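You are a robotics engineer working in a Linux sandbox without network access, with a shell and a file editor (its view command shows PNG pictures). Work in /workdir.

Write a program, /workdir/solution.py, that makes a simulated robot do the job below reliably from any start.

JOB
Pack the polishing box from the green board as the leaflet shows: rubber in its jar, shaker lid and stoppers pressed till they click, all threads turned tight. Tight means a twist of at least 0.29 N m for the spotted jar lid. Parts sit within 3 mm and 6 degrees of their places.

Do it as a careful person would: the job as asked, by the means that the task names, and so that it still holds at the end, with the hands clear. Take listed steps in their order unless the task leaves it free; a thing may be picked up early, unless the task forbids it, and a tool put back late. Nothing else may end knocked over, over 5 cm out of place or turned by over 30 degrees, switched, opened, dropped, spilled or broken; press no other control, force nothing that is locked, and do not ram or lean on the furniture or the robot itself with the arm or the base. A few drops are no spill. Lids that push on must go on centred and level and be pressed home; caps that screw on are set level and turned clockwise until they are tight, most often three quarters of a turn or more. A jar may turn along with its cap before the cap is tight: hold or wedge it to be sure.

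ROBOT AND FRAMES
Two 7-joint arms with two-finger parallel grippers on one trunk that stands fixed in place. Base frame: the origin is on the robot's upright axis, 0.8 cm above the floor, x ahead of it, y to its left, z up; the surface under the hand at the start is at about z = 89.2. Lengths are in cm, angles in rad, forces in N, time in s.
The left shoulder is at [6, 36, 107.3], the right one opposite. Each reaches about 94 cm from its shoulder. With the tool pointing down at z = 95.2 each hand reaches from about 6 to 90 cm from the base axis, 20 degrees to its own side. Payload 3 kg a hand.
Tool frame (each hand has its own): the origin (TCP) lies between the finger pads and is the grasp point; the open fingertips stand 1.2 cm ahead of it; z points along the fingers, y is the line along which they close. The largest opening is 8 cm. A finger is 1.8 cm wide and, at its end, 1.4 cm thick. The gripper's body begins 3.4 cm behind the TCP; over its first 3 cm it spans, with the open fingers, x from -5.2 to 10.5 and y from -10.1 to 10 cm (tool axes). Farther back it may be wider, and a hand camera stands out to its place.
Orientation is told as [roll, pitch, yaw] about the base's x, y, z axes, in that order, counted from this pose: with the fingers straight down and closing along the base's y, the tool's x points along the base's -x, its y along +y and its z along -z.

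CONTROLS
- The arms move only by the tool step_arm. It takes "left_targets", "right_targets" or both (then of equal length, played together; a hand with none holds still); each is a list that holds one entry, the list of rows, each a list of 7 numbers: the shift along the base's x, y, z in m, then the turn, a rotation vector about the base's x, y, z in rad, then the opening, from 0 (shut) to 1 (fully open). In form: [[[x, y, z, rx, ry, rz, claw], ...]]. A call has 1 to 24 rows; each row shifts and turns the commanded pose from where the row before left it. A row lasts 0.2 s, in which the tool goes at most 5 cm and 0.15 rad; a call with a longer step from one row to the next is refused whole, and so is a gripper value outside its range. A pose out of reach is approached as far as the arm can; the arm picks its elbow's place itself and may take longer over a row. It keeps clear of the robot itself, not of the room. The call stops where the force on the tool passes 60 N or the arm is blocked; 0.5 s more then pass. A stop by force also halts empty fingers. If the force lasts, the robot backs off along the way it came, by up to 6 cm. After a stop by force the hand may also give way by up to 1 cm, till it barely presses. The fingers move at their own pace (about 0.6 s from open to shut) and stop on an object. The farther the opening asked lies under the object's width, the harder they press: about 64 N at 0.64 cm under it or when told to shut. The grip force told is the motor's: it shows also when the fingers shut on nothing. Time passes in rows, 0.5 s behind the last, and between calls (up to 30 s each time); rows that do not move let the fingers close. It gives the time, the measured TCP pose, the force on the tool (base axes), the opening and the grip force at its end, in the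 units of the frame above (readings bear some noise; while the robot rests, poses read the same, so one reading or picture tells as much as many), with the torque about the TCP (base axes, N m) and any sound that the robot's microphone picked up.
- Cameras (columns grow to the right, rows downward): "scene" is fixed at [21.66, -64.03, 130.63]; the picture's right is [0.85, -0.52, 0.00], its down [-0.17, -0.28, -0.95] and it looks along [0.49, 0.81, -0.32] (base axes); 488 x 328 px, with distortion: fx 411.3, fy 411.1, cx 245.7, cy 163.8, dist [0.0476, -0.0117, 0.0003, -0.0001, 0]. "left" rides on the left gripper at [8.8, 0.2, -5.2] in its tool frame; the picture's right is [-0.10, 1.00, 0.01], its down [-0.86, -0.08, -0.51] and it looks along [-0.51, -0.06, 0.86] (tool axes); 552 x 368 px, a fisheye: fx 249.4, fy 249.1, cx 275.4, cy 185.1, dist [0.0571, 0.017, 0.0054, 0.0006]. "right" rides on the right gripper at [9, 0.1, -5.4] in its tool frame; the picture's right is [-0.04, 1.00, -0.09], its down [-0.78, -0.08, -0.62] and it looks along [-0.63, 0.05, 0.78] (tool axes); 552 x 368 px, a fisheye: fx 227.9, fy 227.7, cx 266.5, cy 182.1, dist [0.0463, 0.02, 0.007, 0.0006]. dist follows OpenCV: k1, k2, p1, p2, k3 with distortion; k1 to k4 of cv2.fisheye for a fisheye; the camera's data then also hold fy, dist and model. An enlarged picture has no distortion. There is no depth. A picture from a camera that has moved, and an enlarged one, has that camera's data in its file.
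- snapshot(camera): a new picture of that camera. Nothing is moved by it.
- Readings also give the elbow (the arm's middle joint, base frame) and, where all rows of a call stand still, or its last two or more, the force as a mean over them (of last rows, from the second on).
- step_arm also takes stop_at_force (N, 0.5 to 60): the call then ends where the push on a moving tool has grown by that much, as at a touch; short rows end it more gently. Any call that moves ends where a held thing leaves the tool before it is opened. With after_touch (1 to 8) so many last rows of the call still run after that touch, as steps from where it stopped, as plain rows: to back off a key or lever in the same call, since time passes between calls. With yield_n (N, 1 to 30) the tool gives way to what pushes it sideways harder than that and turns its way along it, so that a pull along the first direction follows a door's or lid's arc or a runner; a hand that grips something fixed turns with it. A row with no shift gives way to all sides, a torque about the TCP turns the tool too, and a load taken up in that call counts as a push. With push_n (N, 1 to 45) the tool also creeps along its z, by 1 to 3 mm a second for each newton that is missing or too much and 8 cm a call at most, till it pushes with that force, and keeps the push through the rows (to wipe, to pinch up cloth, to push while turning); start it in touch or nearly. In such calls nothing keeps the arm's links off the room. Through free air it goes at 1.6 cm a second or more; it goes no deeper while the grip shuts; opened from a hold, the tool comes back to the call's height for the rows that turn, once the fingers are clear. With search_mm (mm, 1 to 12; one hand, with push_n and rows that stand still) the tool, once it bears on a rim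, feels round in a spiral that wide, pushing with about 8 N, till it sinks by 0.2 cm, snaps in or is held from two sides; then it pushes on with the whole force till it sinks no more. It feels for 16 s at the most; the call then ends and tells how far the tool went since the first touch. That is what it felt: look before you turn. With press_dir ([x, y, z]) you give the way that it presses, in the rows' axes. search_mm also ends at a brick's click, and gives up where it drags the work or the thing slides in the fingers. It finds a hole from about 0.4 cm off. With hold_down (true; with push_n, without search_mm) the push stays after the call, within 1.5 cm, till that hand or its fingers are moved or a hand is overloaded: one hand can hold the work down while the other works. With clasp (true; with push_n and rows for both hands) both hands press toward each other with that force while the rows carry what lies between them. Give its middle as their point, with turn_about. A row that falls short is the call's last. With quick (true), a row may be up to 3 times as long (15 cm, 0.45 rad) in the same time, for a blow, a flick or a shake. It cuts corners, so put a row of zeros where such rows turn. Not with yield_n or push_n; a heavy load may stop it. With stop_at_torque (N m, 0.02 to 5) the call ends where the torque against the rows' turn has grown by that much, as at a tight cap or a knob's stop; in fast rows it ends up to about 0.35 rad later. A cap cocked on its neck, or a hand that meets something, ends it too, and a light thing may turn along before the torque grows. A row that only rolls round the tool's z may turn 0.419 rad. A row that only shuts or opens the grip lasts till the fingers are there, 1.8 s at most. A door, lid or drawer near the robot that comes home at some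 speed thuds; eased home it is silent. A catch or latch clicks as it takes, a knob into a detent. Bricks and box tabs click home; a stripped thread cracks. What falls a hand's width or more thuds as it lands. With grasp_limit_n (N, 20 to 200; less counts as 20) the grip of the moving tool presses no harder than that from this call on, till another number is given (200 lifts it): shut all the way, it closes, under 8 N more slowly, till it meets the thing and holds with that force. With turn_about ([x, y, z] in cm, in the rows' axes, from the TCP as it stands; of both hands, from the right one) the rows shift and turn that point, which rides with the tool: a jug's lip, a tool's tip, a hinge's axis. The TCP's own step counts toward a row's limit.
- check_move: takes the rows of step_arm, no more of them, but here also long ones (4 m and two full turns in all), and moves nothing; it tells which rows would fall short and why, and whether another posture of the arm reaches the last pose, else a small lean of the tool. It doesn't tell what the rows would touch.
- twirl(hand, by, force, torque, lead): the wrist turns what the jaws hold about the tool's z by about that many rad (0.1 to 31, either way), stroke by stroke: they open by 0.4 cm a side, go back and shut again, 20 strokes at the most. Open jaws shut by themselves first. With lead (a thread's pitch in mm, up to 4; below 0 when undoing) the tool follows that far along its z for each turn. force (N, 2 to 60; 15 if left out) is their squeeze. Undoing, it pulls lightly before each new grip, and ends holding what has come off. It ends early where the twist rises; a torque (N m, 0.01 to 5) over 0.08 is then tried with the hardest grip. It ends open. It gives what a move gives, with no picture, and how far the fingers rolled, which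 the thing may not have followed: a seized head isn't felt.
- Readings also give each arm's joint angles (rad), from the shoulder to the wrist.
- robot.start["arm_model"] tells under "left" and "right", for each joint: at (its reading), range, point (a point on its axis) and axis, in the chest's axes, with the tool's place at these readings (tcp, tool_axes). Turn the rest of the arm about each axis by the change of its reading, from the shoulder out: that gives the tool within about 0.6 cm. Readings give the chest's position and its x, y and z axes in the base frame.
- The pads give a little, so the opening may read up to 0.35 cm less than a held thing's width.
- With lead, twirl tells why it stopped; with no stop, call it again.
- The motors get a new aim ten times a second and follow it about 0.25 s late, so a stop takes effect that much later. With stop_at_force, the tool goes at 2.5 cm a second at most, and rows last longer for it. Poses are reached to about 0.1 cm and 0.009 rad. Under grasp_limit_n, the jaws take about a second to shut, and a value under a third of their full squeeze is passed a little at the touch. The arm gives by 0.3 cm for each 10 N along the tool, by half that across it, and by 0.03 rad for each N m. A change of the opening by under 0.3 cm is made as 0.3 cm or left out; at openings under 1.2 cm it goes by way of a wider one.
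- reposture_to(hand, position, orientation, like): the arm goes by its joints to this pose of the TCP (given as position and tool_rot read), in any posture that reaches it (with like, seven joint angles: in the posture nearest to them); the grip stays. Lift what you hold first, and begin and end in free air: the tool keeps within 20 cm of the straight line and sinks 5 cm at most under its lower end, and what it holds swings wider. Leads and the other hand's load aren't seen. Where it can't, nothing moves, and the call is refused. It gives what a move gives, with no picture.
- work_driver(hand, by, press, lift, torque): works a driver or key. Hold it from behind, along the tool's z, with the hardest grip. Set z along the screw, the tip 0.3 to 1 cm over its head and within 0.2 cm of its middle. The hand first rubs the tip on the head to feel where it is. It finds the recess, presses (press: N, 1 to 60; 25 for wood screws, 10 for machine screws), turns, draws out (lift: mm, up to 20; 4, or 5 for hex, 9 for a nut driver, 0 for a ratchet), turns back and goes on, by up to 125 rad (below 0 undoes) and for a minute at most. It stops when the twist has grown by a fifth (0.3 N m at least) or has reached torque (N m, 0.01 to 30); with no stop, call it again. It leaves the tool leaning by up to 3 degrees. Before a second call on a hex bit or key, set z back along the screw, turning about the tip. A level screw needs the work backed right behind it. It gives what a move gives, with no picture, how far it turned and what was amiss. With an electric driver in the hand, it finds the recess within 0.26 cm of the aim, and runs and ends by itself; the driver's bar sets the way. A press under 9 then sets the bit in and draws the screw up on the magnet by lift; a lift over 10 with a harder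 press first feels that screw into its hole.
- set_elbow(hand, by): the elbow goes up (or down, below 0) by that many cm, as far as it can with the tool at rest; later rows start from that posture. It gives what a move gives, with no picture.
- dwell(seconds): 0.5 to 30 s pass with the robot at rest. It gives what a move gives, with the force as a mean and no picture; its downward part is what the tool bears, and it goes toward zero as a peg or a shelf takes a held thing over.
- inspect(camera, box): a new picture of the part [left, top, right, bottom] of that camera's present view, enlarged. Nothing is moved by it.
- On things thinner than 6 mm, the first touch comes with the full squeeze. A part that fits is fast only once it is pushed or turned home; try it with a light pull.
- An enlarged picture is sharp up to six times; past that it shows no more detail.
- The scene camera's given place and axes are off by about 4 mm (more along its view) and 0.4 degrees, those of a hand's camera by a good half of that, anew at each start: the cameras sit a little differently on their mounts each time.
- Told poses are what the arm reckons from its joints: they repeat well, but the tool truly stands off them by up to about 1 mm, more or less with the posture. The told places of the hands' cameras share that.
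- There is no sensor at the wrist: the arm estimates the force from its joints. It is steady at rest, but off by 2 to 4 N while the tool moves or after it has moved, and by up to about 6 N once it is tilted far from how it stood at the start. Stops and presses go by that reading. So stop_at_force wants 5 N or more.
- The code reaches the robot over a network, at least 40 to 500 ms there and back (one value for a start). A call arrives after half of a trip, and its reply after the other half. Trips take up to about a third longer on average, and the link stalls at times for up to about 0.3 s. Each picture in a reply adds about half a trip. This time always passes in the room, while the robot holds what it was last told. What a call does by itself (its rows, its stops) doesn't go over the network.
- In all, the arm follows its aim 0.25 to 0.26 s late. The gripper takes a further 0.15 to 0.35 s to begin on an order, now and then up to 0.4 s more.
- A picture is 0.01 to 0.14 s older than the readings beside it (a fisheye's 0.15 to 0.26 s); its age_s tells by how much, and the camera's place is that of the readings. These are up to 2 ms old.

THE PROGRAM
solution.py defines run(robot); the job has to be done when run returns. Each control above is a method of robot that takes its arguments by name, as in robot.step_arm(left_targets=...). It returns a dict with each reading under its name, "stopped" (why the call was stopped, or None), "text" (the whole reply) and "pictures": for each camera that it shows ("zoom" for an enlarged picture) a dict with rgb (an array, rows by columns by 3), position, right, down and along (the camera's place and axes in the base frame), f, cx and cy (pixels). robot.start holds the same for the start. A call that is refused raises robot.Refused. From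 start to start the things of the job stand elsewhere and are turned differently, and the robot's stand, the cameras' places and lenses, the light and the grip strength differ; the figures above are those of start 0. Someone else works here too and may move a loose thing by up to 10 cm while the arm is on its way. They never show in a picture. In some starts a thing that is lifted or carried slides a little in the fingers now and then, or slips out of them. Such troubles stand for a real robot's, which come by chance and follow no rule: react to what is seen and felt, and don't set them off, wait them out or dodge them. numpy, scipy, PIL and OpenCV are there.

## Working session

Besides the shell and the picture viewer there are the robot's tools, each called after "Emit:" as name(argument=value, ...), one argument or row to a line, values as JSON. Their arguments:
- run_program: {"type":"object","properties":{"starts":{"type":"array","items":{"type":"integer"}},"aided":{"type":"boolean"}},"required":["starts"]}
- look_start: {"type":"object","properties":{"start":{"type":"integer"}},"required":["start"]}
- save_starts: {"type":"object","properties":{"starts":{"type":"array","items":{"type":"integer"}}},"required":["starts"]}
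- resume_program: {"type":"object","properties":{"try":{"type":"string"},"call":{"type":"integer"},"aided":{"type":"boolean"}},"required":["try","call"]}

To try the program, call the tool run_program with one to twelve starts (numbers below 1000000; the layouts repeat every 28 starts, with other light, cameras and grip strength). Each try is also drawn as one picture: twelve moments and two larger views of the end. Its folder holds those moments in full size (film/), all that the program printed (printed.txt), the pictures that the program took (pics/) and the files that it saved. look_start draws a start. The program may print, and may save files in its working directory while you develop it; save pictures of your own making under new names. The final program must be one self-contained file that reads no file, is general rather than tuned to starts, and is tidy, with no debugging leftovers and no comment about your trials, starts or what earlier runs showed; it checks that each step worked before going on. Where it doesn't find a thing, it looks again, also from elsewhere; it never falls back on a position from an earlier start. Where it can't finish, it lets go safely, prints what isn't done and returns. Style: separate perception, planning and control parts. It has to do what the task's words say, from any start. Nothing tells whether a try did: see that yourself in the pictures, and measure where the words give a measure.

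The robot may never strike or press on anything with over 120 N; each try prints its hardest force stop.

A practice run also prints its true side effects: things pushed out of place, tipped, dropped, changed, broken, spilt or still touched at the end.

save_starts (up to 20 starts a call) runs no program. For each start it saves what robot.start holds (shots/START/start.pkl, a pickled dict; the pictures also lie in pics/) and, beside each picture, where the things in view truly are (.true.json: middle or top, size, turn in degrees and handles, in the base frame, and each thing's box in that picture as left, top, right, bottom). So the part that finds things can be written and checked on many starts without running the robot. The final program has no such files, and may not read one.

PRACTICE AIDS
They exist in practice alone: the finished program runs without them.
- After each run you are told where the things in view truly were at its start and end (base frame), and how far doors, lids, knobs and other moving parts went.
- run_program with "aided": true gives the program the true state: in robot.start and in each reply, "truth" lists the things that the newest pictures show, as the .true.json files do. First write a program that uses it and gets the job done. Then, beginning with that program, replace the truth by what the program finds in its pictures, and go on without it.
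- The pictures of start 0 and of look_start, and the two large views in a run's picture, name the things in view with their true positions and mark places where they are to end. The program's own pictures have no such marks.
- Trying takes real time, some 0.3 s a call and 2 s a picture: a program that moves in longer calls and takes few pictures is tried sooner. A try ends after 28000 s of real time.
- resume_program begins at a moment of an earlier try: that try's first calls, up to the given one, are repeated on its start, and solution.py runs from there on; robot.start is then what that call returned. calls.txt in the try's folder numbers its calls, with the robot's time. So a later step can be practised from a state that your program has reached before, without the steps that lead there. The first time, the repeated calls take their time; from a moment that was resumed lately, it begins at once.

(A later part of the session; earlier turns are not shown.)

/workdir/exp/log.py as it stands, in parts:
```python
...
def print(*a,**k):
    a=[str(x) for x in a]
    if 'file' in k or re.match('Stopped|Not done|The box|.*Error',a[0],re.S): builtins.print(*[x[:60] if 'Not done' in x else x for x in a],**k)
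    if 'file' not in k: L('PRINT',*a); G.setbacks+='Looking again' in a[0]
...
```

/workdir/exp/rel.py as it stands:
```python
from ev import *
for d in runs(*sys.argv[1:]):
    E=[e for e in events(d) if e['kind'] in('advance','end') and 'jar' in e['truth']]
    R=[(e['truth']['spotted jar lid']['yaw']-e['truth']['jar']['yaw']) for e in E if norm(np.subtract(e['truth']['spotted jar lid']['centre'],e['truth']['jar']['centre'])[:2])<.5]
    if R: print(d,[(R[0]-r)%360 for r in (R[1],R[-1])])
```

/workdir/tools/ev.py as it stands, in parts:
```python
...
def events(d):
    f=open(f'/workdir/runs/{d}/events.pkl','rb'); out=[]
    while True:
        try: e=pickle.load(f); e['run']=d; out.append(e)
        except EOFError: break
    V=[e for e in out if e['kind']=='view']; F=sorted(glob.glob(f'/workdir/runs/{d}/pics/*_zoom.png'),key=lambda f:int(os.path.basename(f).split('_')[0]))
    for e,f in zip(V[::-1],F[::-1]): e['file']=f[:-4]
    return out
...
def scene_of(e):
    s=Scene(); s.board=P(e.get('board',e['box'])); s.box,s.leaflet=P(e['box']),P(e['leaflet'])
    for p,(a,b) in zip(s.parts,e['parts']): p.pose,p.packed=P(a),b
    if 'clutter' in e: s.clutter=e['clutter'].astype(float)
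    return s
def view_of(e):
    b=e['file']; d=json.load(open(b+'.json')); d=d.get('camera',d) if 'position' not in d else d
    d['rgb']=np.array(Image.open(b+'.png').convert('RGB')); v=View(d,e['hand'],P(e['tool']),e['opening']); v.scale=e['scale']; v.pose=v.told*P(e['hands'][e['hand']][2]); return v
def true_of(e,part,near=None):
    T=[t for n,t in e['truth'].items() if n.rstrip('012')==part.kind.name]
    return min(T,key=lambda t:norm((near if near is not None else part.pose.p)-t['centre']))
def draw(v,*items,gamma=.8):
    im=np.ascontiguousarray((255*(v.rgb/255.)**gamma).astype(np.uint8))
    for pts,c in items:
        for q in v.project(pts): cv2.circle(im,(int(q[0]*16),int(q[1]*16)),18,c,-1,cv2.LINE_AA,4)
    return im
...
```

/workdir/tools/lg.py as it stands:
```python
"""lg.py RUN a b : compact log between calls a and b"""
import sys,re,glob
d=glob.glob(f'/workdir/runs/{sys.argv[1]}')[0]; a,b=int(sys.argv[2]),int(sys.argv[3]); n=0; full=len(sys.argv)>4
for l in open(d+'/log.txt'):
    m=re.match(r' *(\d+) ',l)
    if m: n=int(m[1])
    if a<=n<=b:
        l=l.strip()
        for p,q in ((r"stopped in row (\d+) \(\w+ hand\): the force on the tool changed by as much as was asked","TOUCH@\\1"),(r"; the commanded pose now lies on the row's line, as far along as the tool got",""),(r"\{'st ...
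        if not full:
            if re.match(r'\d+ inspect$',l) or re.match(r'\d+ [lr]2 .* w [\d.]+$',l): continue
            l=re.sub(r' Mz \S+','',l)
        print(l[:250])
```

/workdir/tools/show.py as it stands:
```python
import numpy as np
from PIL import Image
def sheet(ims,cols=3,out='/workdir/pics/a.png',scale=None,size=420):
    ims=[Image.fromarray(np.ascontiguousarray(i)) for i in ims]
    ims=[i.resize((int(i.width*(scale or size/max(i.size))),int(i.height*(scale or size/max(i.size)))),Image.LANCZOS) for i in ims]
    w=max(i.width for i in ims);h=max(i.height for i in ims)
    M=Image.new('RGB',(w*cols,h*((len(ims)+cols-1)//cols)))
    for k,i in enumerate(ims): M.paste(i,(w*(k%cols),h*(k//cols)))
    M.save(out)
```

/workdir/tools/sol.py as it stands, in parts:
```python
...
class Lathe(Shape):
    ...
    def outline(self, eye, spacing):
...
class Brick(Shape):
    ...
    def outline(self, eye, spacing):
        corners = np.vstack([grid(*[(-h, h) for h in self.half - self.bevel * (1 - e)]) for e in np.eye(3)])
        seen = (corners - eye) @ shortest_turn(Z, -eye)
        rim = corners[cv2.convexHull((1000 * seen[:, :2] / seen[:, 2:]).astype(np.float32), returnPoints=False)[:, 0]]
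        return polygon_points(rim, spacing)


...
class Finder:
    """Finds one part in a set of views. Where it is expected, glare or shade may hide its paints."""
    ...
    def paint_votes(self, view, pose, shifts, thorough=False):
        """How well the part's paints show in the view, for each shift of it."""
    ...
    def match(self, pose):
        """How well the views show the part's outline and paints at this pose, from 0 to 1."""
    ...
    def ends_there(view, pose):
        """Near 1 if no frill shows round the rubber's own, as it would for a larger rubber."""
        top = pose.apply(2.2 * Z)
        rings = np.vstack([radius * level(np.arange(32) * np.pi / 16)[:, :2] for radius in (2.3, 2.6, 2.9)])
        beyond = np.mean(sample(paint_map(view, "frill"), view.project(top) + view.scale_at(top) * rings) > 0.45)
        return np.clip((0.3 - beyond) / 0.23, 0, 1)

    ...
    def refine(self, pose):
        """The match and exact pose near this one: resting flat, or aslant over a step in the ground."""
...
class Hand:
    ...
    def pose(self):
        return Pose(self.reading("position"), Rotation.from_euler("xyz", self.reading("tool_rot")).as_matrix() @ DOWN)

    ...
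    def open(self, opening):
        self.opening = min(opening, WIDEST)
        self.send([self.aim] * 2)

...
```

Emit:
run_program(
  starts=[0,3,6,7,8,22],
  aided=true,
)

```text
start 0: the program ran to its end; ended at 1160 s after 618 calls; force stops 0; side effects: none; picture: runs/022_start0/film.png
truly, at the start (base frame, cm): stone polish bottle middle [74.8, -4.9, 95.3], turned 53.0 degrees; stone spirit bottle middle [70.4, -23.6, 91.2], turned 167.0 degrees; stone oil bottle middle [67.9, -2.6, 95.3], turned -139.0 degrees; small rubber jar middle [68.9, 51.0, 92.6], turned -79.0 degrees; small polishing rubber middle [77.0, 48.2, 92.0], turned -172.0 degrees; pumice shaker middle [69.9, 34.2, 92.6], turned -74.0 degrees; short polish brush middle [65.4, 44.1, 96.6], turned 174.0 degrees; shellac stick middle [58.8, -3.2, 91.1], turned 131.0 degrees; small cork block middle [50.7, -15.3, 90.5], turned 18.0 degrees; cork stopper middle [57.9, -8.5, 91.5], turned -40.0 degrees; cork stopper middle [51.1, 2.3, 90.3], turned 140.0 degrees; cork stopper middle [48.5, -5.9, 90.2], turned 2.0 degrees; spotted jar lid middle [74.4, 40.7, 91.1], turned 110.0 degrees; shaker lid middle [90.7, 38.5, 89.8], turned 155.0 degrees; fitted polishing box middle [68.5, 14.6, 92.9], turned -104.0 degrees; baize work board middle [68.7, 14.6, 91.1], turned -104.0 degrees
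truly, at the end (base frame, cm): stone polish bottle middle [74.8, 21.2, 96.5], turned -31.0 degrees; stone spirit bottle middle [72.8, 14.1, 96.5], turned -151.0 degrees; stone oil bottle middle [71.3, 7.5, 96.5], turned -123.0 degrees; small rubber jar middle [66.5, 22.5, 96.0], turned 44.0 degrees; small polishing rubber middle [66.6, 22.5, 95.8], turned -23.0 degrees; pumice shaker middle [64.6, 15.9, 95.2], turned -109.0 degrees; short polish brush middle [70.7, 3.6, 97.8], turned 69.0 degrees; shellac stick middle [66.4, 4.7, 95.0], turned -15.0 degrees; small cork block middle [62.5, 8.7, 95.0], turned -104.0 degrees; cork stopper middle [74.8, 21.2, 101.5], turned -45.0 degrees; cork stopper middle [72.8, 14.1, 101.5], turned 36.0 degrees; cork stopper middle [71.3, 7.5, 101.5], turned -104.0 degrees; spotted jar lid middle [66.5, 22.5, 99.1], turned -73.0 degrees; shaker lid middle [64.6, 15.9, 97.2], turned 22.0 degrees
The box is packed.

start 3: the program ran to its end; ended at 932 s after 490 calls; force stops 0; side effects: none; picture: runs/022_start3/film.png
truly, at the start (base frame, cm): stone polish bottle middle [66.4, -21.8, 96.8], turned -93.0 degrees; stone spirit bottle middle [65.8, -41.1, 92.7], turned -19.0 degrees; stone oil bottle middle [42.1, -17.8, 92.4], turned 69.0 degrees; small rubber jar middle [72.6, 16.2, 95.3], turned 136.0 degrees; small polishing rubber middle [76.8, 29.3, 93.5], turned 159.0 degrees; pumice shaker middle [63.2, 14.2, 94.1], turned -28.0 degrees; short polish brush middle [66.8, 23.9, 98.2], turned -63.0 degrees; shellac stick middle [59.6, -21.5, 92.6], turned 12.0 degrees; small cork block middle [60.6, -26.5, 94.1], turned 172.0 degrees; cork stopper middle [52.5, -22.9, 93.4], turned 143.0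 degrees; cork stopper middle [53.7, -19.1, 93.4], turned -114.0 degrees; cork stopper middle [52.2, -28.4, 93.0], turned 47.0 degrees; spotted jar lid middle [88.7, 21.2, 92.1], turned 44.0 degrees; shaker lid middle [69.2, 31.1, 91.3], turned 178.0 degrees; checked polishing rubber middle [86.1, 32.4, 93.0]; fitted polishing box middle [67.8, -3.1, 94.4], turned -107.0 degrees
truly, at the end (base frame, cm): stone polish bottle middle [74.3, 3.0, 98.0], turned 180.0 degrees; stone spirit bottle middle [72.1, -3.8, 98.0], turned -148.0 degrees; stone oil bottle middle [70.2, -10.2, 98.0], turned -30.0 degrees; small rubber jar middle [66.3, 4.9, 97.5], turned 22.0 degrees; small polishing rubber middle [66.4, 5.0, 97.3], turned 4.0 degrees; pumice shaker middle [63.8, -1.6, 96.7], turned -15.0 degrees; short polish brush middle [69.3, -14.3, 99.3], turned -2.0 degrees; shellac stick middle [65.1, -13.0, 96.5], turned -18.0 degrees; small cork block middle [61.4, -8.7, 96.5], turned -107.0 degrees; cork stopper middle [74.3, 3.0, 103.0], turned -114.0 degrees; cork stopper middle [72.1, -3.8, 103.0], turned -102.0 degrees; cork stopper middle [70.2, -10.2, 103.0], turned 60.0 degrees; spotted jar lid middle [66.3, 4.9, 100.6], turned 86.0 degrees; shaker lid middle [63.8, -1.6, 98.7], turned -160.0 degrees
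The box is packed.

start 6: the program ran to its end; ended at 937 s after 500 calls; force stops 0; side effects: none; picture: runs/022_start6/film.png
truly, at the start (base frame, cm): stone polish bottle middle [81.8, -8.7, 96.5], turned 169.0 degrees; stone spirit bottle middle [75.7, -16.7, 96.5], turned -85.0 degrees; stone oil bottle middle [75.1, -10.2, 96.5], turned -111.0 degrees; small rubber jar middle [88.5, 23.1, 95.0], turned -93.0 degrees; small polishing rubber middle [76.2, 25.3, 94.3], turned -169.0 degrees; pumice shaker middle [70.5, 30.8, 93.8], turned -128.0 degrees; short polish brush middle [71.6, 36.0, 97.9], turned 3.0 degrees; shellac stick middle [66.7, -7.4, 92.2], turned 143.0 degrees; small cork block middle [70.6, -18.9, 93.8], turned 150.0 degrees; cork stopper middle [56.0, -13.7, 91.5], turned 111.0 degrees; cork stopper middle [59.2, 4.1, 91.5], turned -172.0 degrees; cork stopper middle [60.4, -18.9, 91.5], turned -121.0 degrees; spotted jar lid middle [83.1, 34.3, 92.3], turned -145.0 degrees; shaker lid middle [83.7, 46.9, 90.9], turned -127.0 degrees; fitted polishing box middle [75.1, 9.3, 94.1], turned -102.0 degrees; baize work board middle [75.3, 9.2, 92.3], turned -102.0 degrees
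truly, at the end (base frame, cm): stone polish bottle middle [81.0, 15.9, 97.7], turned 107.0 degrees; stone spirit bottle middle [79.5, 8.8, 97.7], turned -166.0 degrees; stone oil bottle middle [78.1, 2.2, 97.7], turned 17.0 degrees; small rubber jar middle [72.7, 17.0, 97.2], turned 51.0 degrees; small polishing rubber middle [72.5, 16.9, 96.9], turned 132.0 degrees; pumice shaker middle [70.9, 10.3, 96.4], turned -156.0 degrees; short polish brush middle [77.7, -1.9, 99.0], turned -108.0 degrees; shellac stick middle [73.4, -0.9, 96.2], turned -11.0 degrees; small cork block middle [69.3, 3.0, 96.2], turned -102.0 degrees; cork stopper middle [79.5, 8.8, 102.7], turned 99.0 degrees; cork stopper middle [81.0, 15.9, 102.7], turned 176.0 degrees; cork stopper middle [78.1, 2.2, 102.7], turned -53.0 degrees; spotted jar lid middle [72.7, 17.0, 100.2], turned 137.0 degrees; shaker lid middle [70.9, 10.3, 98.4], turned -19.0 degrees
The box is packed.

start 7: the program ran to its end; ended at 974 s after 536 calls; force stops 0; side effects: none; picture: runs/022_start7/film.png
truly, at the start (base frame, cm): stone polish bottle middle [55.3, -16.9, 95.7], turned 70.0 degrees; stone spirit bottle middle [63.6, -18.0, 95.7], turned -29.0 degrees; stone oil bottle middle [62.0, -8.2, 95.7], turned 2.0 degrees; small rubber jar middle [59.0, 41.9, 93.0], turned 73.0 degrees; small polishing rubber middle [63.7, 26.0, 93.5], turned 67.0 degrees; pumice shaker middle [76.4, 38.4, 91.8], turned 24.0 degrees; short polish brush middle [57.3, 34.9, 97.1], turned -86.0 degrees; shellac stick middle [54.9, -6.8, 91.4], turned 70.0 degrees; small cork block middle [44.7, -3.7, 92.5], turned 5.0 degrees; cork stopper middle [39.5, -16.5, 90.6], turned 80.0 degrees;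 cork stopper middle [46.4, 1.8, 90.7], turned 110.0 degrees; cork stopper middle [41.6, -8.5, 90.7], turned -126.0 degrees; spotted jar lid middle [68.7, 39.8, 90.3], turned 121.0 degrees; shaker lid middle [57.6, 27.7, 91.3], turned 13.0 degrees; fitted polishing box middle [61.7, 8.2, 93.3], turned -100.0 degrees; baize work board middle [61.9, 8.2, 91.5], turned -100.0 degrees
truly, at the end (base frame, cm): stone polish bottle middle [67.3, 15.2, 96.9], turned 98.0 degrees; stone spirit bottle middle [66.1, 8.0, 96.9], turned 101.0 degrees; stone oil bottle middle [65.0, 1.4, 96.9], turned 3.0 degrees; small rubber jar middle [59.0, 16.1, 96.4], turned -86.0 degrees; small polishing rubber middle [59.1, 16.1, 96.1], turned -28.0 degrees; pumice shaker middle [57.5, 9.3, 95.6], turned -54.0 degrees; short polish brush middle [64.7, -2.6, 98.2], turned -166.0 degrees; shellac stick middle [60.4, -1.8, 95.4], turned 170.0 degrees; small cork block middle [56.2, 1.9, 95.4], turned 80.0 degrees; cork stopper middle [66.1, 8.0, 101.9], turned -49.0 degrees; cork stopper middle [67.3, 15.2, 101.9], turned -9.0 degrees; cork stopper middle [65.0, 1.4, 101.9], turned 135.0 degrees; spotted jar lid middle [59.0, 16.1, 99.4], turned -170.0 degrees; shaker lid middle [57.5, 9.3, 97.6], turned 4.0 degrees
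The box is packed.

start 8: the program ran to its end; ended at 1017 s after 582 calls; force stops 0; side effects: none; picture: runs/022_start8/film.png
truly, at the start (base frame, cm): stone polish bottle middle [67.2, -15.0, 95.9], turned 127.0 degrees; stone spirit bottle middle [66.6, -26.0, 95.9], turned 118.0 degrees; stone oil bottle middle [47.5, -18.7, 95.9], turned -129.0 degrees; small rubber jar middle [71.9, 26.7, 94.4], turned -76.0 degrees; small polishing rubber middle [88.7, 29.8, 92.5], turned -57.0 degrees; pumice shaker middle [64.3, 21.9, 93.2], turned -24.0 degrees; short polish brush middle [65.1, 32.4, 97.3], turned -55.0 degrees; shellac stick middle [55.7, -12.9, 91.7], turned 114.0 degrees; small cork block middle [57.1, -21.0, 93.2], turned 98.0 degrees; cork stopper middle [60.3, -15.5, 92.1], turned 180.0 degrees; cork stopper middle [40.6, -18.3, 90.9], turned 162.0 degrees; cork stopper middle [45.0, -7.5, 90.9], turned -35.0 degrees; spotted jar lid middle [73.4, 35.6, 91.2], turned -42.0 degrees; shaker lid middle [80.1, 26.1, 91.6], turned -36.0 degrees; fitted polishing box middle [64.6, 5.5, 93.5], turned -110.0 degrees; baize work board middle [64.8, 5.4, 91.7], turned -110.0 degrees
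truly, at the end (base frame, cm): stone polish bottle middle [71.4, 11.3, 97.1], turned 47.0 degrees; stone spirit bottle middle [69.0, 4.4, 97.1], turned -113.0 degrees; stone oil bottle middle [66.7, -1.9, 97.1], turned -109.0 degrees; small rubber jar middle [63.5, 13.6, 96.6], turned 157.0 degrees; small polishing rubber middle [63.4, 13.8, 96.3], turned 70.0 degrees; pumice shaker middle [60.7, 7.2, 95.8], turned -144.0 degrees; short polish brush middle [65.8, -5.9, 98.4], turned -165.0 degrees; shellac stick middle [61.4, -4.3, 95.6], turned 160.0 degrees; small cork block middle [58.0, 0.3, 95.6], turned 70.0 degrees; cork stopper middle [66.7, -1.9, 102.1], turned -142.0 degrees; cork stopper middle [69.0, 4.4, 102.1], turned -139.0 degrees; cork stopper middle [71.4, 11.3, 102.1], turned 104.0 degrees; spotted jar lid middle [63.5, 13.6, 99.7], turned 45.0 degrees; shaker lid middle [60.7, 7.2, 97.8], turned -117.0 degrees
The box is packed.

start 22: the program ran to its end; ended at 867 s after 484 calls; force stops 0; side effects: none; picture: runs/022_start22/film.png
truly, at the start (base frame, cm): stone polish bottle middle [73.6, -15.8, 96.3], turned -1.0 degrees; stone spirit bottle middle [68.6, -27.0, 96.3], turned 120.0 degrees; stone oil bottle middle [43.0, -9.0, 91.9], turned -107.0 degrees; small rubber jar middle [78.9, 18.5, 94.8], turned 118.0 degrees; small polishing rubber middle [72.6, 27.6, 94.1], turned -26.0 degrees; pumice shaker middle [66.5, 22.2, 93.6], turned -151.0 degrees; short polish brush middle [67.3, 29.5, 97.7], turned -111.0 degrees; shellac stick middle [58.4, -15.5, 92.0], turned 140.0 degrees; small cork block middle [59.2, -24.6, 93.6], turned -95.0 degrees; cork stopper middle [45.7, -22.0, 91.3], turned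 57.0 degrees; cork stopper middle [50.9, -25.2, 91.2], turned -22.0 degrees; cork stopper middle [53.3, -3.9, 92.5], turned -32.0 degrees; spotted jar lid middle [91.5, 30.2, 90.9], turned -89.0 degrees; shaker lid middle [78.4, 39.9, 90.7], turned -66.0 degrees; fitted polishing box middle [68.1, 2.6, 93.9], turned -107.0 degrees; baize work board middle [68.3, 2.5, 92.1], turned -107.0 degrees
truly, at the end (base frame, cm): stone polish bottle middle [74.8, 8.7, 97.5], turned -88.0 degrees; stone spirit bottle middle [72.5, 1.8, 97.5], turned 33.0 degrees; stone oil bottle middle [70.6, -4.7, 97.5], turned -130.0 degrees; small rubber jar middle [66.6, 10.7, 97.0], turned 12.0 degrees; small polishing rubber middle [66.4, 10.5, 96.7], turned 158.0 degrees; pumice shaker middle [64.3, 4.0, 96.2], turned 162.0 degrees; short polish brush middle [69.5, -8.7, 98.8], turned -70.0 degrees; shellac stick middle [65.5, -7.3, 96.0], turned -17.0 degrees; small cork block middle [61.8, -3.0, 96.0], turned -108.0 degrees; cork stopper middle [72.5, 1.8, 102.5], turned 131.0 degrees; cork stopper middle [70.6, -4.7, 102.5], turned -74.0 degrees; cork stopper middle [74.8, 8.7, 102.5], turned -79.0 degrees; spotted jar lid middle [66.6, 10.7, 100.0], turned 175.0 degrees; shaker lid middle [64.3, 4.0, 98.2], turned -44.0 degrees
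The box is packed.
```

```bash
cd /workdir; ./py tools/sm.py 022 | cut -c1-700; ./py exp/rel.py 022 | cut -c1-200; grep -c set_elbow runs/022*/log.txt; grep -h "reposture\|leant\|REFUSED" runs/022*/log.txt | cut -c1-200; cat > exp/sw.py <<'E'
import re,sys,glob
for f in sorted(glob.glob(f'runs/{sys.argv[1]}*/log.txt')):
    o=[]
    for l in open(f):
        m=re.match(r' *(\d+) (\S+) (?:(\w+) )?\[(.*?)\].* SW(-?\d+) ez(\d+)',l)
        if m and abs(int(m[5]))>=int(sys.argv[2]): o.append(f"{m[1]}{'E' if m[2][0]=='s' else ''}:z{float(m[4].split(',')[2]):.0f},{m[5]},e{m[6]}")
    print(f[5:-8],*o)
E
python3 exp/sw.py 022 34 | cut -c1-900
```

```text
== 022_start0
 doubt stopper;. | . | . | . | . | 287 stick r[43,-45] !shellac stick has shifted. | 295 stopper r[7,8] rest !stopper has shifted. | 301 stopper r[7,8] rest | . | 357 block r[-23,68,0,0] rest | 384 block l[0,0]? | . | . | 457 spirit r[7,8,53,-38] rest | . | . | . | . | 597 brush l[8,8] !The box is packed. | END 618 1160.3 cpu 102.5554184
== 022_start22
 doubt stopper;. | . | 106 lid l[-21,-23]s | . | . | 242 stick l[0,0,52,-37] rest | 273 stick r[45,-45]s | . | . | . | . | . | . | . | 459 brush l[-7,-8] !The box is packed. | END 484 867.2 cpu 74.981880896
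== 022_start3
. | . | . | . | . | 229 stick l[0,0,45,-45] rest | . | . | . | 323 spirit r[0,0,45,-45] rest | . | . | . | . | . | 470 brush r[-30,-30] !The box is packed. | END 490 931.6 cpu 73.251330514
== 022_start6
52 jar l[-15,-15]s | . | . | . | . | 229 stick l[-8,-8,45,-45] rest | 255 stick r[45,-45]s | 283 oil r[0,0] rest | . | . | . | . | . | . | . | 475 brush l[23,23] !The box is packed. | END 500 937.0 cpu 72.101679815
== 022_start7
54 jar l[8,8]s | . | . | . | . | 237 stick r[0,0,45,-45] rest | . | . | . | . | . | . | . | 437 stopper l[45,-23,23,-68] rest !stopper is not where it was. | 456 stopper r[45,-23,-23,68] rest | . | 514 brush l[8,8] !The box is packed. | END 536 974.4 cpu 90.204468064
== 022_start8
 doubt rubber;. | 85 rubber l[-15,-15] !rubber is not where it was. | 104 rubber l[-15,-15] !rubber is not where it was. | 123 rubber l[-15,-15] !rubber is not where it was. | 142 rubber l[-15,-15] !rubber is not where it was. | 161 rubber l[-15,-15] !rubber is not where it was. | . | . | . | . | 330 stick l[0,0,45,-45] rest | . | . | . | . | . | 470 stopper l[9,8] !stopper has shifted. | . | . | 532 stopper l[0,0]s | 561 brush l[8,8] !The box is packed. | END 582 1017.0 cpu 118.1461871
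022_start0 [270.0, 270.0]
022_start22 [262.0, 262.0]
022_start3 [270.0, 270.0]
022_start6 [271.0, 271.0]
022_start7 [270.0, 270.0]
022_start8 [270.0, 270.0]
runs/022_start0/log.txt:9
runs/022_start22/log.txt:10
runs/022_start3/log.txt:10
runs/022_start6/log.txt:5
runs/022_start7/log.txt:11
runs/022_start8/log.txt:8
  263 reposture_to [38.08, -51.95, 122.28] SW-0 ez138 q[-0.5, -0.6, 0.0, 2.3, 0.0, 1.5, -0.5] 
  350 reposture_to [37.88, -52.24, 122.22] SW-6 ez138 q[-0.3, -0.6, -0.1, 2.3, -0.1, 1.5, -0.4] 
022_start0 385:z122,-41,e133 501:z107,43,e123
022_start22 41:z123,-35,e131 52:z123,34,e135 59:z112,-37,e133 65:z122,-69,e126 66E:z122,-35,e135 461:z122,-35,e134
022_start3 26:z123,39,e135 41:z123,34,e131 247:z122,48,e131 364:z110,-47,e124 365:z108,-56,e122 378:z108,36,e132
022_start6 40:z121,-37,e131 323:z103,-35,e127
022_start7 52:z119,39,e135 282:z104,-46,e118 283:z104,-46,e118 284E:z104,-47,e118 286:z103,-45,e118 475:z112,40,e133
022_start8 53:z122,39,e135 56:z122,-84,e121 369:z104,-38,e122 370:z104,-39,e122
```

```bash
cd /workdir && ./py tools/lg.py 022_start22 106 200 full | grep -v inspect | cut -c1-190 | awk 'NR<24 || NR>42' | head -80; ./py tools/lg.py 022_start7 282 284 full | cut -c1-250
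```

```text
< shows_down True [0,0]
< confirm rubber: [66.64,10.52,96.67] tilt 0 err [-0.16,0.12,-0.03] tt 0
> advance =========== [rubber] call 106 t 202 cpu 39
> advance =========== [spotted jar lid] call 106 t 202 cpu 39
> run spotted jar lid: [91.58,30.26,90.92] tilt 0 err [0.08,0.06,0.02] tt 0 left leans [-21,-23] w 5.6 at [-0.13,0,0.92] cost 3.5 to [66.64,10.52,100.42] SEAT
108 l17 [90.05,30.53,107.32] [0.02,-0.36,-0.36] F [0,1,0] Mz -0.19 w 6.37
110 l9 [91.5,30.4,93.99] [0.02,-0.36,-0.36] F [0,2,0] Mz -0.06 w 6.37
112 l2 [91.65,30.48,94.13] [0.02,-0.36,-0.36] F [0,2,1] Mz -0.15 w 6.37
113 l14 [91.73,30.45,91.95] [0.02,-0.36,-0.36] F [0,1,-2] Mz -0.13 w 6.37 sf
114 l3 [91.73,30.45,91.95] [0.02,-0.36,-0.36] F [1,1,-2] Mz -0.15 w 5.5 {grasp_limit_n: 45}  spotted jar lid@[91.6,30.5,90.9] y-89 t0
< take spotted jar lid: [91.58,30.28,90.99] tilt 0 err [-0.02,-0.22,0.09] tt 0
115 l8 [91.71,30.42,96.5] [0.02,-0.36,-0.36] F [0,0,-1] Mz -0.09 w 5.5   spotted jar lid@[91.6,30.4,95.5] y-89 t0
116 l19 [66.5,10.43,104.48] [0,-0.37,-1.87] F [0,1,-1] Mz -0.19 w 5.5   spotted jar lid@[66.5,10.5,103.5] y-176 t1
< regard spotted jar lid: [66.53,10.51,103.52] tilt 0 err [0.03,0.01,0.02] tt 1 match 0.93
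< sighted_place [0,0.05,0]
118 l4 [66.65,10.49,103.04] [0,-0.36,-1.87] F [1,1,1] Mz -0.05 w 5.5   spotted jar lid@[66.6,10.6,102] y-176 t1
< regard spotted jar lid: [66.67,10.57,102.08] tilt 0 err [-0.03,-0.03,0.08] tt 1 match 0.94
< sighted_place [-0.01,0.07,0]
> lower [66.61,10.51,101.38]
120 l19 [66.67,10.52,102.03] [0,-0.36,-1.87] F [1,2,0] Mz 0.07 w 5.5 sf TOUCH@10 spotted jar lid@[66.7,10.6,101] y-176 t1
121 l4 [66.91,10.38,101.43] [-0.02,-0.36,-1.85] F [-1,3,0] Mz -0.09 w 5.5 {push_n: 12,search_mm: 3} went: [0.28,-0.12,0.03]|it sank and bears again,or is held from two sides
< lower True left 0.05
122 l2 [67,10.37,101.35] [-0.02,-0.36,-1.85] F [0,2,0] Mz 0.03 w 7.41   jar@[66.7,10.6,97] y119 t0 spotted jar lid@[66.7,10.6,100.3] y-176 t0
141 l5 [66.77,10.58,101.15] [0,0,-1.67] F [-2,4,19] Mz -0.03 w 5.45 {push_n: 20}
142 l5 [66.78,10.58,101.12] [0,0,-2.17] F [-1,4,20] Mz 0.03 w 5.45 {push_n: 20}
143 l5 [66.76,10.58,101.08] [0,0.01,-2.68] F [-1,4,21] Mz -0.07 w 5.45 {push_n: 20}
144 l5 [66.77,10.55,101.06] [0,0.01,3.11] F [-2,2,19] Mz 0.12 w 5.45 {push_n: 20}  rubber@[66.9,10.3,96.7] y-109 t0
145 l5 [66.79,10.6,101.06] [0,0.01,2.61] F [-1,3,20] Mz -0.02 w 5.45 {push_n: 20}  SW23 ez132 q[-0.3,0.5,0.8,1.7,-0.4,1.1,-3]
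146 l4 [66.78,10.58,101.07] [0,0.01,2.61] F [2,1,7] Mz -0.11 w 5.45 {push_n: 6}  SW24 ez132 q[-0.3,0.5,0.8,1.7,-0.4,1.1,-3]
147 l2 [66.78,10.6,101.07] [0,0.01,2.61] F [0,0,0] Mz -0.08 w 7.27   SW23 ez132 q[-0.3,0.5,0.8,1.7,-0.4,1.1,-3]
148 l3 [66.65,10.54,102.75] [0,0,2.61] F [0,1,-1] Mz -0.07 w 7.27   SW23 ez132 q[-0.3,0.5,0.8,1.7,-0.4,1.1,-3]
150 l24 [66.68,10.53,106.63] [0.01,-0.01,-1.48] F [0,0,0] Mz -0.21 w 7.27
151 l24 [66.78,10.6,107] [0,0,0.92] F [1,0,0] Mz 0.04 w 7.27
152 l7 [66.77,10.57,102.96] [0,-0.01,1.31] F [1,0,0] Mz -0.04 w 7.27
153 l7 [66.63,10.53,101.41] [0,-0.01,1.31] F [1,1,0] Mz -0.08 w 7.27 sf
154 l3 [66.63,10.63,101.46] [0,-0.01,1.31] F [2,0,1] Mz -0.23 w 5.43 {grasp_limit_n: 200}  rubber@[66.7,10.2,96.8] y-136 t0 spotted jar lid@[66.6,10.5,100.1] y-102 t0
155 l4 [66.73,10.63,101.41] [0,0,1.31] F [-6,5,39] Mz -0.26 w 5.43 {push_n: 45}
156 l2 [66.71,10.58,101.39] [-0.01,-0.01,1.31] F [-1,12,43] Mz -0.16 w 5.43 {push_n: 45}
157 l2 [66.65,10.49,101.39] [-0.01,-0.01,1.32] F [1,18,45] Mz -0.32 w 5.43 {push_n: 45}  jar@[66.6,10.4,97] y78 t1
158 l2 [66.6,10.46,101.4] [-0.01,-0.01,1.32] F [6,21,45] Mz -0.22 w 5.43 {push_n: 45}  spotted jar lid@[66.6,10.3,100.1] y-101 t1
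159 l2 [66.59,10.44,101.42] [-0.01,-0.01,1.33] F [6,23,45] Mz -0.14 w 5.43 {push_n: 45}
160 l2 [66.57,10.4,101.43] [-0.01,-0.01,1.33] F [7,24,45] Mz -0.1 w 5.43 {push_n: 45}
161 l5 [66.62,10.32,101.42] [-0.01,-0.02,1.09] F [7,22,46] Mz 0.63 w 5.43 {push_n: 45}  jar@[66.7,10.3,97.1] y76 t2
162 l5 [66.58,10.3,101.42] [-0.01,-0.02,0.85] F [8,20,45] Mz 0.55 w 5.43 {push_n: 45}  rubber@[66.7,10,96.8] y-145 t3
163 l5 [66.49,10.28,101.42] [-0.01,-0.02,0.6] F [5,23,45] Mz 0.42 w 5.43 {push_n: 45}  rubber@[66.5,10,96.8] y-159 t2 spotted jar lid@[66.4,10.2,100.1] y-143 t3
164 l2 [66.48,10.3,101.42] [-0.01,-0.02,0.59] F [9,12,31] Mz 0.19 w 5.43 {push_n: 30}  jar@[66.5,10.3,97.1] y54 t2 fitted polishing box@[68.1,2.4,93.9] y-107 t0
165 l2 [66.56,10.35,101.4] [-0.01,-0.01,0.58] F [4,6,30] Mz 0.15 w 5.43 {push_n: 30}
166 l2 [66.64,10.39,101.38] [-0.01,-0.01,0.57] F [5,4,30] Mz 0.04 w 5.43 {push_n: 30}  spotted jar lid@[66.6,10.3,100.1] y-144 t1
167 l2 [66.71,10.42,101.35] [-0.01,-0.01,0.57] F [2,2,30] Mz 0.05 w 5.43 {push_n: 30}  rubber@[66.6,10.1,96.7] y-161 t0
168 l2 [66.72,10.43,101.35] [-0.01,-0.01,0.57] F [0,0,30] Mz 0.02 w 5.43 {push_n: 30}
169 l4 [66.66,10.47,101.36] [-0.01,-0.01,0.57] F [3,-2,7] Mz -0.08 w 5.43 {push_n: 6}  jar@[66.6,10.4,97] y53 t0
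170 l2 [66.66,10.5,101.36] [-0.01,-0.01,0.57] F [0,1,0] Mz -0.07 w 7.22
171 l3 [66.57,10.49,102.9] [0,0,0.56] F [0,0,-1] Mz -0.08 w 7.22
< tighten 0.62 rel 162
173 l14 [66.74,10.57,102.94] [0,0,1.32] F [0,1,0] Mz -0.01 w 7.52
174 l7 [66.7,10.59,101.34] [0,0,1.32] F [-1,1,0] Mz 0.08 w 7.52 sf
175 l3 [66.69,10.6,101.34] [0,0,1.32] F [-1,1,0] Mz 0.08 w 5.47 {grasp_limit_n: 200}
176 l4 [66.71,10.6,101.33] [0,0.01,1.31] F [-10,6,39] Mz 0.01 w 5.47 {push_n: 45}
177 l2 [66.7,10.64,101.32] [0,0.01,1.31] F [-5,-2,43] Mz 0.08 w 5.47 {push_n: 45}
178 l2 [66.7,10.79,101.36] [-0.01,0.02,1.31] F [-5,-9,44] Mz 0.1 w 5.47 {push_n: 45}  spotted jar lid@[66.7,10.5,100.1] y-145 t1
179 l2 [66.77,11.07,101.42] [-0.02,0.02,1.31] F [-6,-13,46] Mz -0.11 w 5.47 {push_n: 45}  jar@[66.7,10.6,97.1] y52 t3 rubber@[66.7,10.4,96.8] y-161 t3 spotted jar lid@[66.7,10.8,100.1] y-145
180 l2 [66.76,11.11,101.43] [-0.02,0.02,1.3] F [-6,-21,46] Mz -0.06 w 5.47 {push_n: 45}
181 l2 [66.8,11.15,101.44] [-0.02,0.03,1.31] F [-8,-24,46] Mz -0.06 w 5.47 {push_n: 45}
182 l5 [66.88,11.32,101.39] [-0.04,0.02,1.08] F [-6,-19,45] Mz 0.69 w 5.5 {push_n: 45}  rubber@[66.5,10.5,96.9] y-173 t5 spotted jar lid@[66.7,11,100.2] y-157 t5
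183 l5 [67.15,11.32,101.41] [-0.04,0,0.83] F [1,-19,46] Mz 0.54 w 5.5 {push_n: 45}  jar@[66.7,10.8,97.2] y26 t6 spotted jar lid@[66.9,11,100.2] y-171 t6
184 l5 [67.15,11.26,101.37] [-0.05,-0.01,0.59] F [0,-22,45] Mz 0.5 w 5.5 {push_n: 45}
185 l2 [67.15,11.21,101.37] [-0.05,-0.01,0.57] F [5,-15,30] Mz 0.08 w 5.5 {push_n: 30}
186 l2 [67.22,11.1,101.38] [-0.03,-0.01,0.57] F [1,-7,32] Mz -0.15 w 5.5 {push_n: 30}
187 l2 [67.22,11.05,101.34] [-0.02,-0.01,0.56] F [-2,-3,30] Mz -0.17 w 5.5 {push_n: 30}  spotted jar lid@[67,10.8,100.2] y174 t5 fitted polishing box@[68.1,2.6,93.9] y-107 t0
188 l2 [67.19,11,101.32] [-0.02,-0.01,0.56] F [-3,-2,30] Mz -0.18 w 5.5 {push_n: 30}
189 l2 [67.06,10.89,101.29] [-0.02,-0.01,0.56] F [-4,-1,30] Mz -0.11 w 5.5 {push_n: 30}  jar@[66.7,10.6,97.1] y12 t2 rubber@[66.5,10.5,96.8] y158 t2 spotted jar lid@[66.8,10.7,100.1] y174 t2
190 l2 [66.91,10.87,101.23] [-0.02,-0.01,0.56] F [-3,-3,30] Mz -0.04 w 5.5 {push_n: 30}  rubber@[66.4,10.4,96.7] y158 t1 spotted jar lid@[66.6,10.6,100.1] y174 t1
191 l2 [66.9,10.84,101.21] [-0.02,-0.01,0.56] F [-2,-1,31] Mz -0.1 w 5.5 {push_n: 30}
192 l4 [66.89,10.9,101.23] [-0.02,-0.01,0.56] F [3,-3,7] Mz -0.06 w 5.5 {push_n: 6}  jar@[66.6,10.7,97] y12 t0
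193 l2 [66.89,10.89,101.23] [-0.02,-0.01,0.56] F [0,1,0] Mz -0.08 w 7.29
194 l3 [66.69,11.11,102.77] [0,0,0.56] F [0,1,-1] Mz -0.27 w 7.29
< tighten 0.65 rel 163
< screw None spotted jar lid: [66.7,10.58,100.42] tilt 0 err [0.1,-0.12,0.42] tt 0
196 l22 [59.95,7.66,119.91] [0.04,-0.25,-0.7] F [2,2,-2] Mz -0.18 w 0
< follow_box [68.2,2.59,91.44] true [68.1,2.6,93.9] board [68.37,2.53,91.44] true [68.3,2.5,92.1]
282 r24 [61.27,-1.96,104.03] [0,-0.79,2.98] F [-1,-1,0] Mz 0.09 w 1.16   shellac stick@[60.1,-1.7,100.7] y170 t180 SW-46 ez118 q[0.1,1,0.7,0.7,0,2.1,-2.3]
283 r3 [61.28,-1.94,104.05] [0,-0.79,2.98] F [-1,-1,-1] Mz 0.08 w 1.16   SW-46 ez118 q[0.1,1,0.7,0.7,0,2.1,-2.3]
284 set_elbow [61.28,-1.94,104.05] SW-47 ez118 q[0.1,1,0.7,0.7,0,2.1,-2.3]
```

```bash
cd /workdir && ./py tools/lg.py 022_start8 85 195 | grep -v "^[0-9]" | cut -c1-190 | grep "run\|locate" | head -14; cat > exp/tk.py <<'E'
from ev import *
ims=[]
for a in sys.argv[1:]:
    d,n=a.split(':'); E=[e for e in events(d) if e['kind']=='view' and e['n']>=int(n) and 'take' in e['stack']][:2]; V=[]
    for e in E:
        s=scene_of(e); p=s.parts[e['part']]; v=view_of(e); V.append(v); sc,pose=Finder(s,p,V,True).refine(p.pose); f=Finder(s,p,[v],True); t=true_of(e,p)
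        print(e['n'],round(sc,2),round(f.match(pose),2),'prior',round(f.match(p.pose),2),pose.p-p.pose.p,pose.axis,'share',f.outline(v,pose)[2],'paint',f.paint_votes(v,pose,np.zeros((1,3)),True),'ends',f.ends_there(v,pose),t['centre'],t.get('tilt'))
        ims+=[draw(v,(f.outline(v,p.pose)[0],(0,255,0)),(f.outline(v,pose)[0],(255,0,0)))]
sheet(ims,cols=2)
E
./py exp/tk.py 022_start8:85
```

```text
> run rubber: [88.48,29.73,92.46] tilt 0 err [-0.22,-0.07,-0.04] tt 0 left leans [-15,-15] w 2.76 at [-0.09,0,2.44] cost 4.4 to [63.53,13.52,96.2] SEAT
! run the rubber is not where it was
> locate rubber: [88.48,29.73,92.46] tilt 0 err [-0.22,-0.07,-0.04] tt 0
< locate rubber: [88.46,29.74,92.46] tilt 0 err [-0.24,-0.06,-0.04] tt 0
> run rubber: [88.46,29.74,92.46] tilt 0 err [-0.24,-0.06,-0.04] tt 0 left leans [-15,-15] w 2.76 at [-0.09,0,2.44] cost 4.4 to [63.53,13.55,96.2] SEAT
! run the rubber is not where it was
> locate rubber: [88.46,29.74,92.46] tilt 0 err [-0.24,-0.06,-0.04] tt 0
< locate rubber: [88.42,29.81,92.46] tilt 0 err [-0.28,0.01,-0.04] tt 0
> run rubber: [88.42,29.81,92.46] tilt 0 err [-0.28,0.01,-0.04] tt 0 left leans [-15,-15] w 2.76 at [-0.09,0,2.44] cost 4.4 to [63.54,13.55,96.2] SEAT
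! run the rubber is not where it was
> locate rubber: [88.42,29.81,92.46] tilt 0 err [-0.28,0.01,-0.04] tt 0
< locate rubber: [88.5,29.72,92.46] tilt 0 err [-0.2,-0.08,-0.04] tt 0
> run rubber: [88.5,29.72,92.46] tilt 0 err [-0.2,-0.08,-0.04] tt 0 left leans [-15,-15] w 2.76 at [-0.09,0,2.44] cost 4.4 to [63.54,13.54,96.2] SEAT
! run the rubber is not where it was
88 1.04 1.04 prior 0.93 [ 0.08 -0.02  0.01] [-0.  0.  1.] share 1.0 paint [0.95] ends 0.98731884057971 [88.7, 29.8, 92.5] 0
90 0.48 0.0 prior 0.0 [ 0.01 -0.   -0.  ] [-0.  0.  1.] share 1.0 paint [0.84] ends 0.0 [88.7, 29.8, 92.5] 0
```

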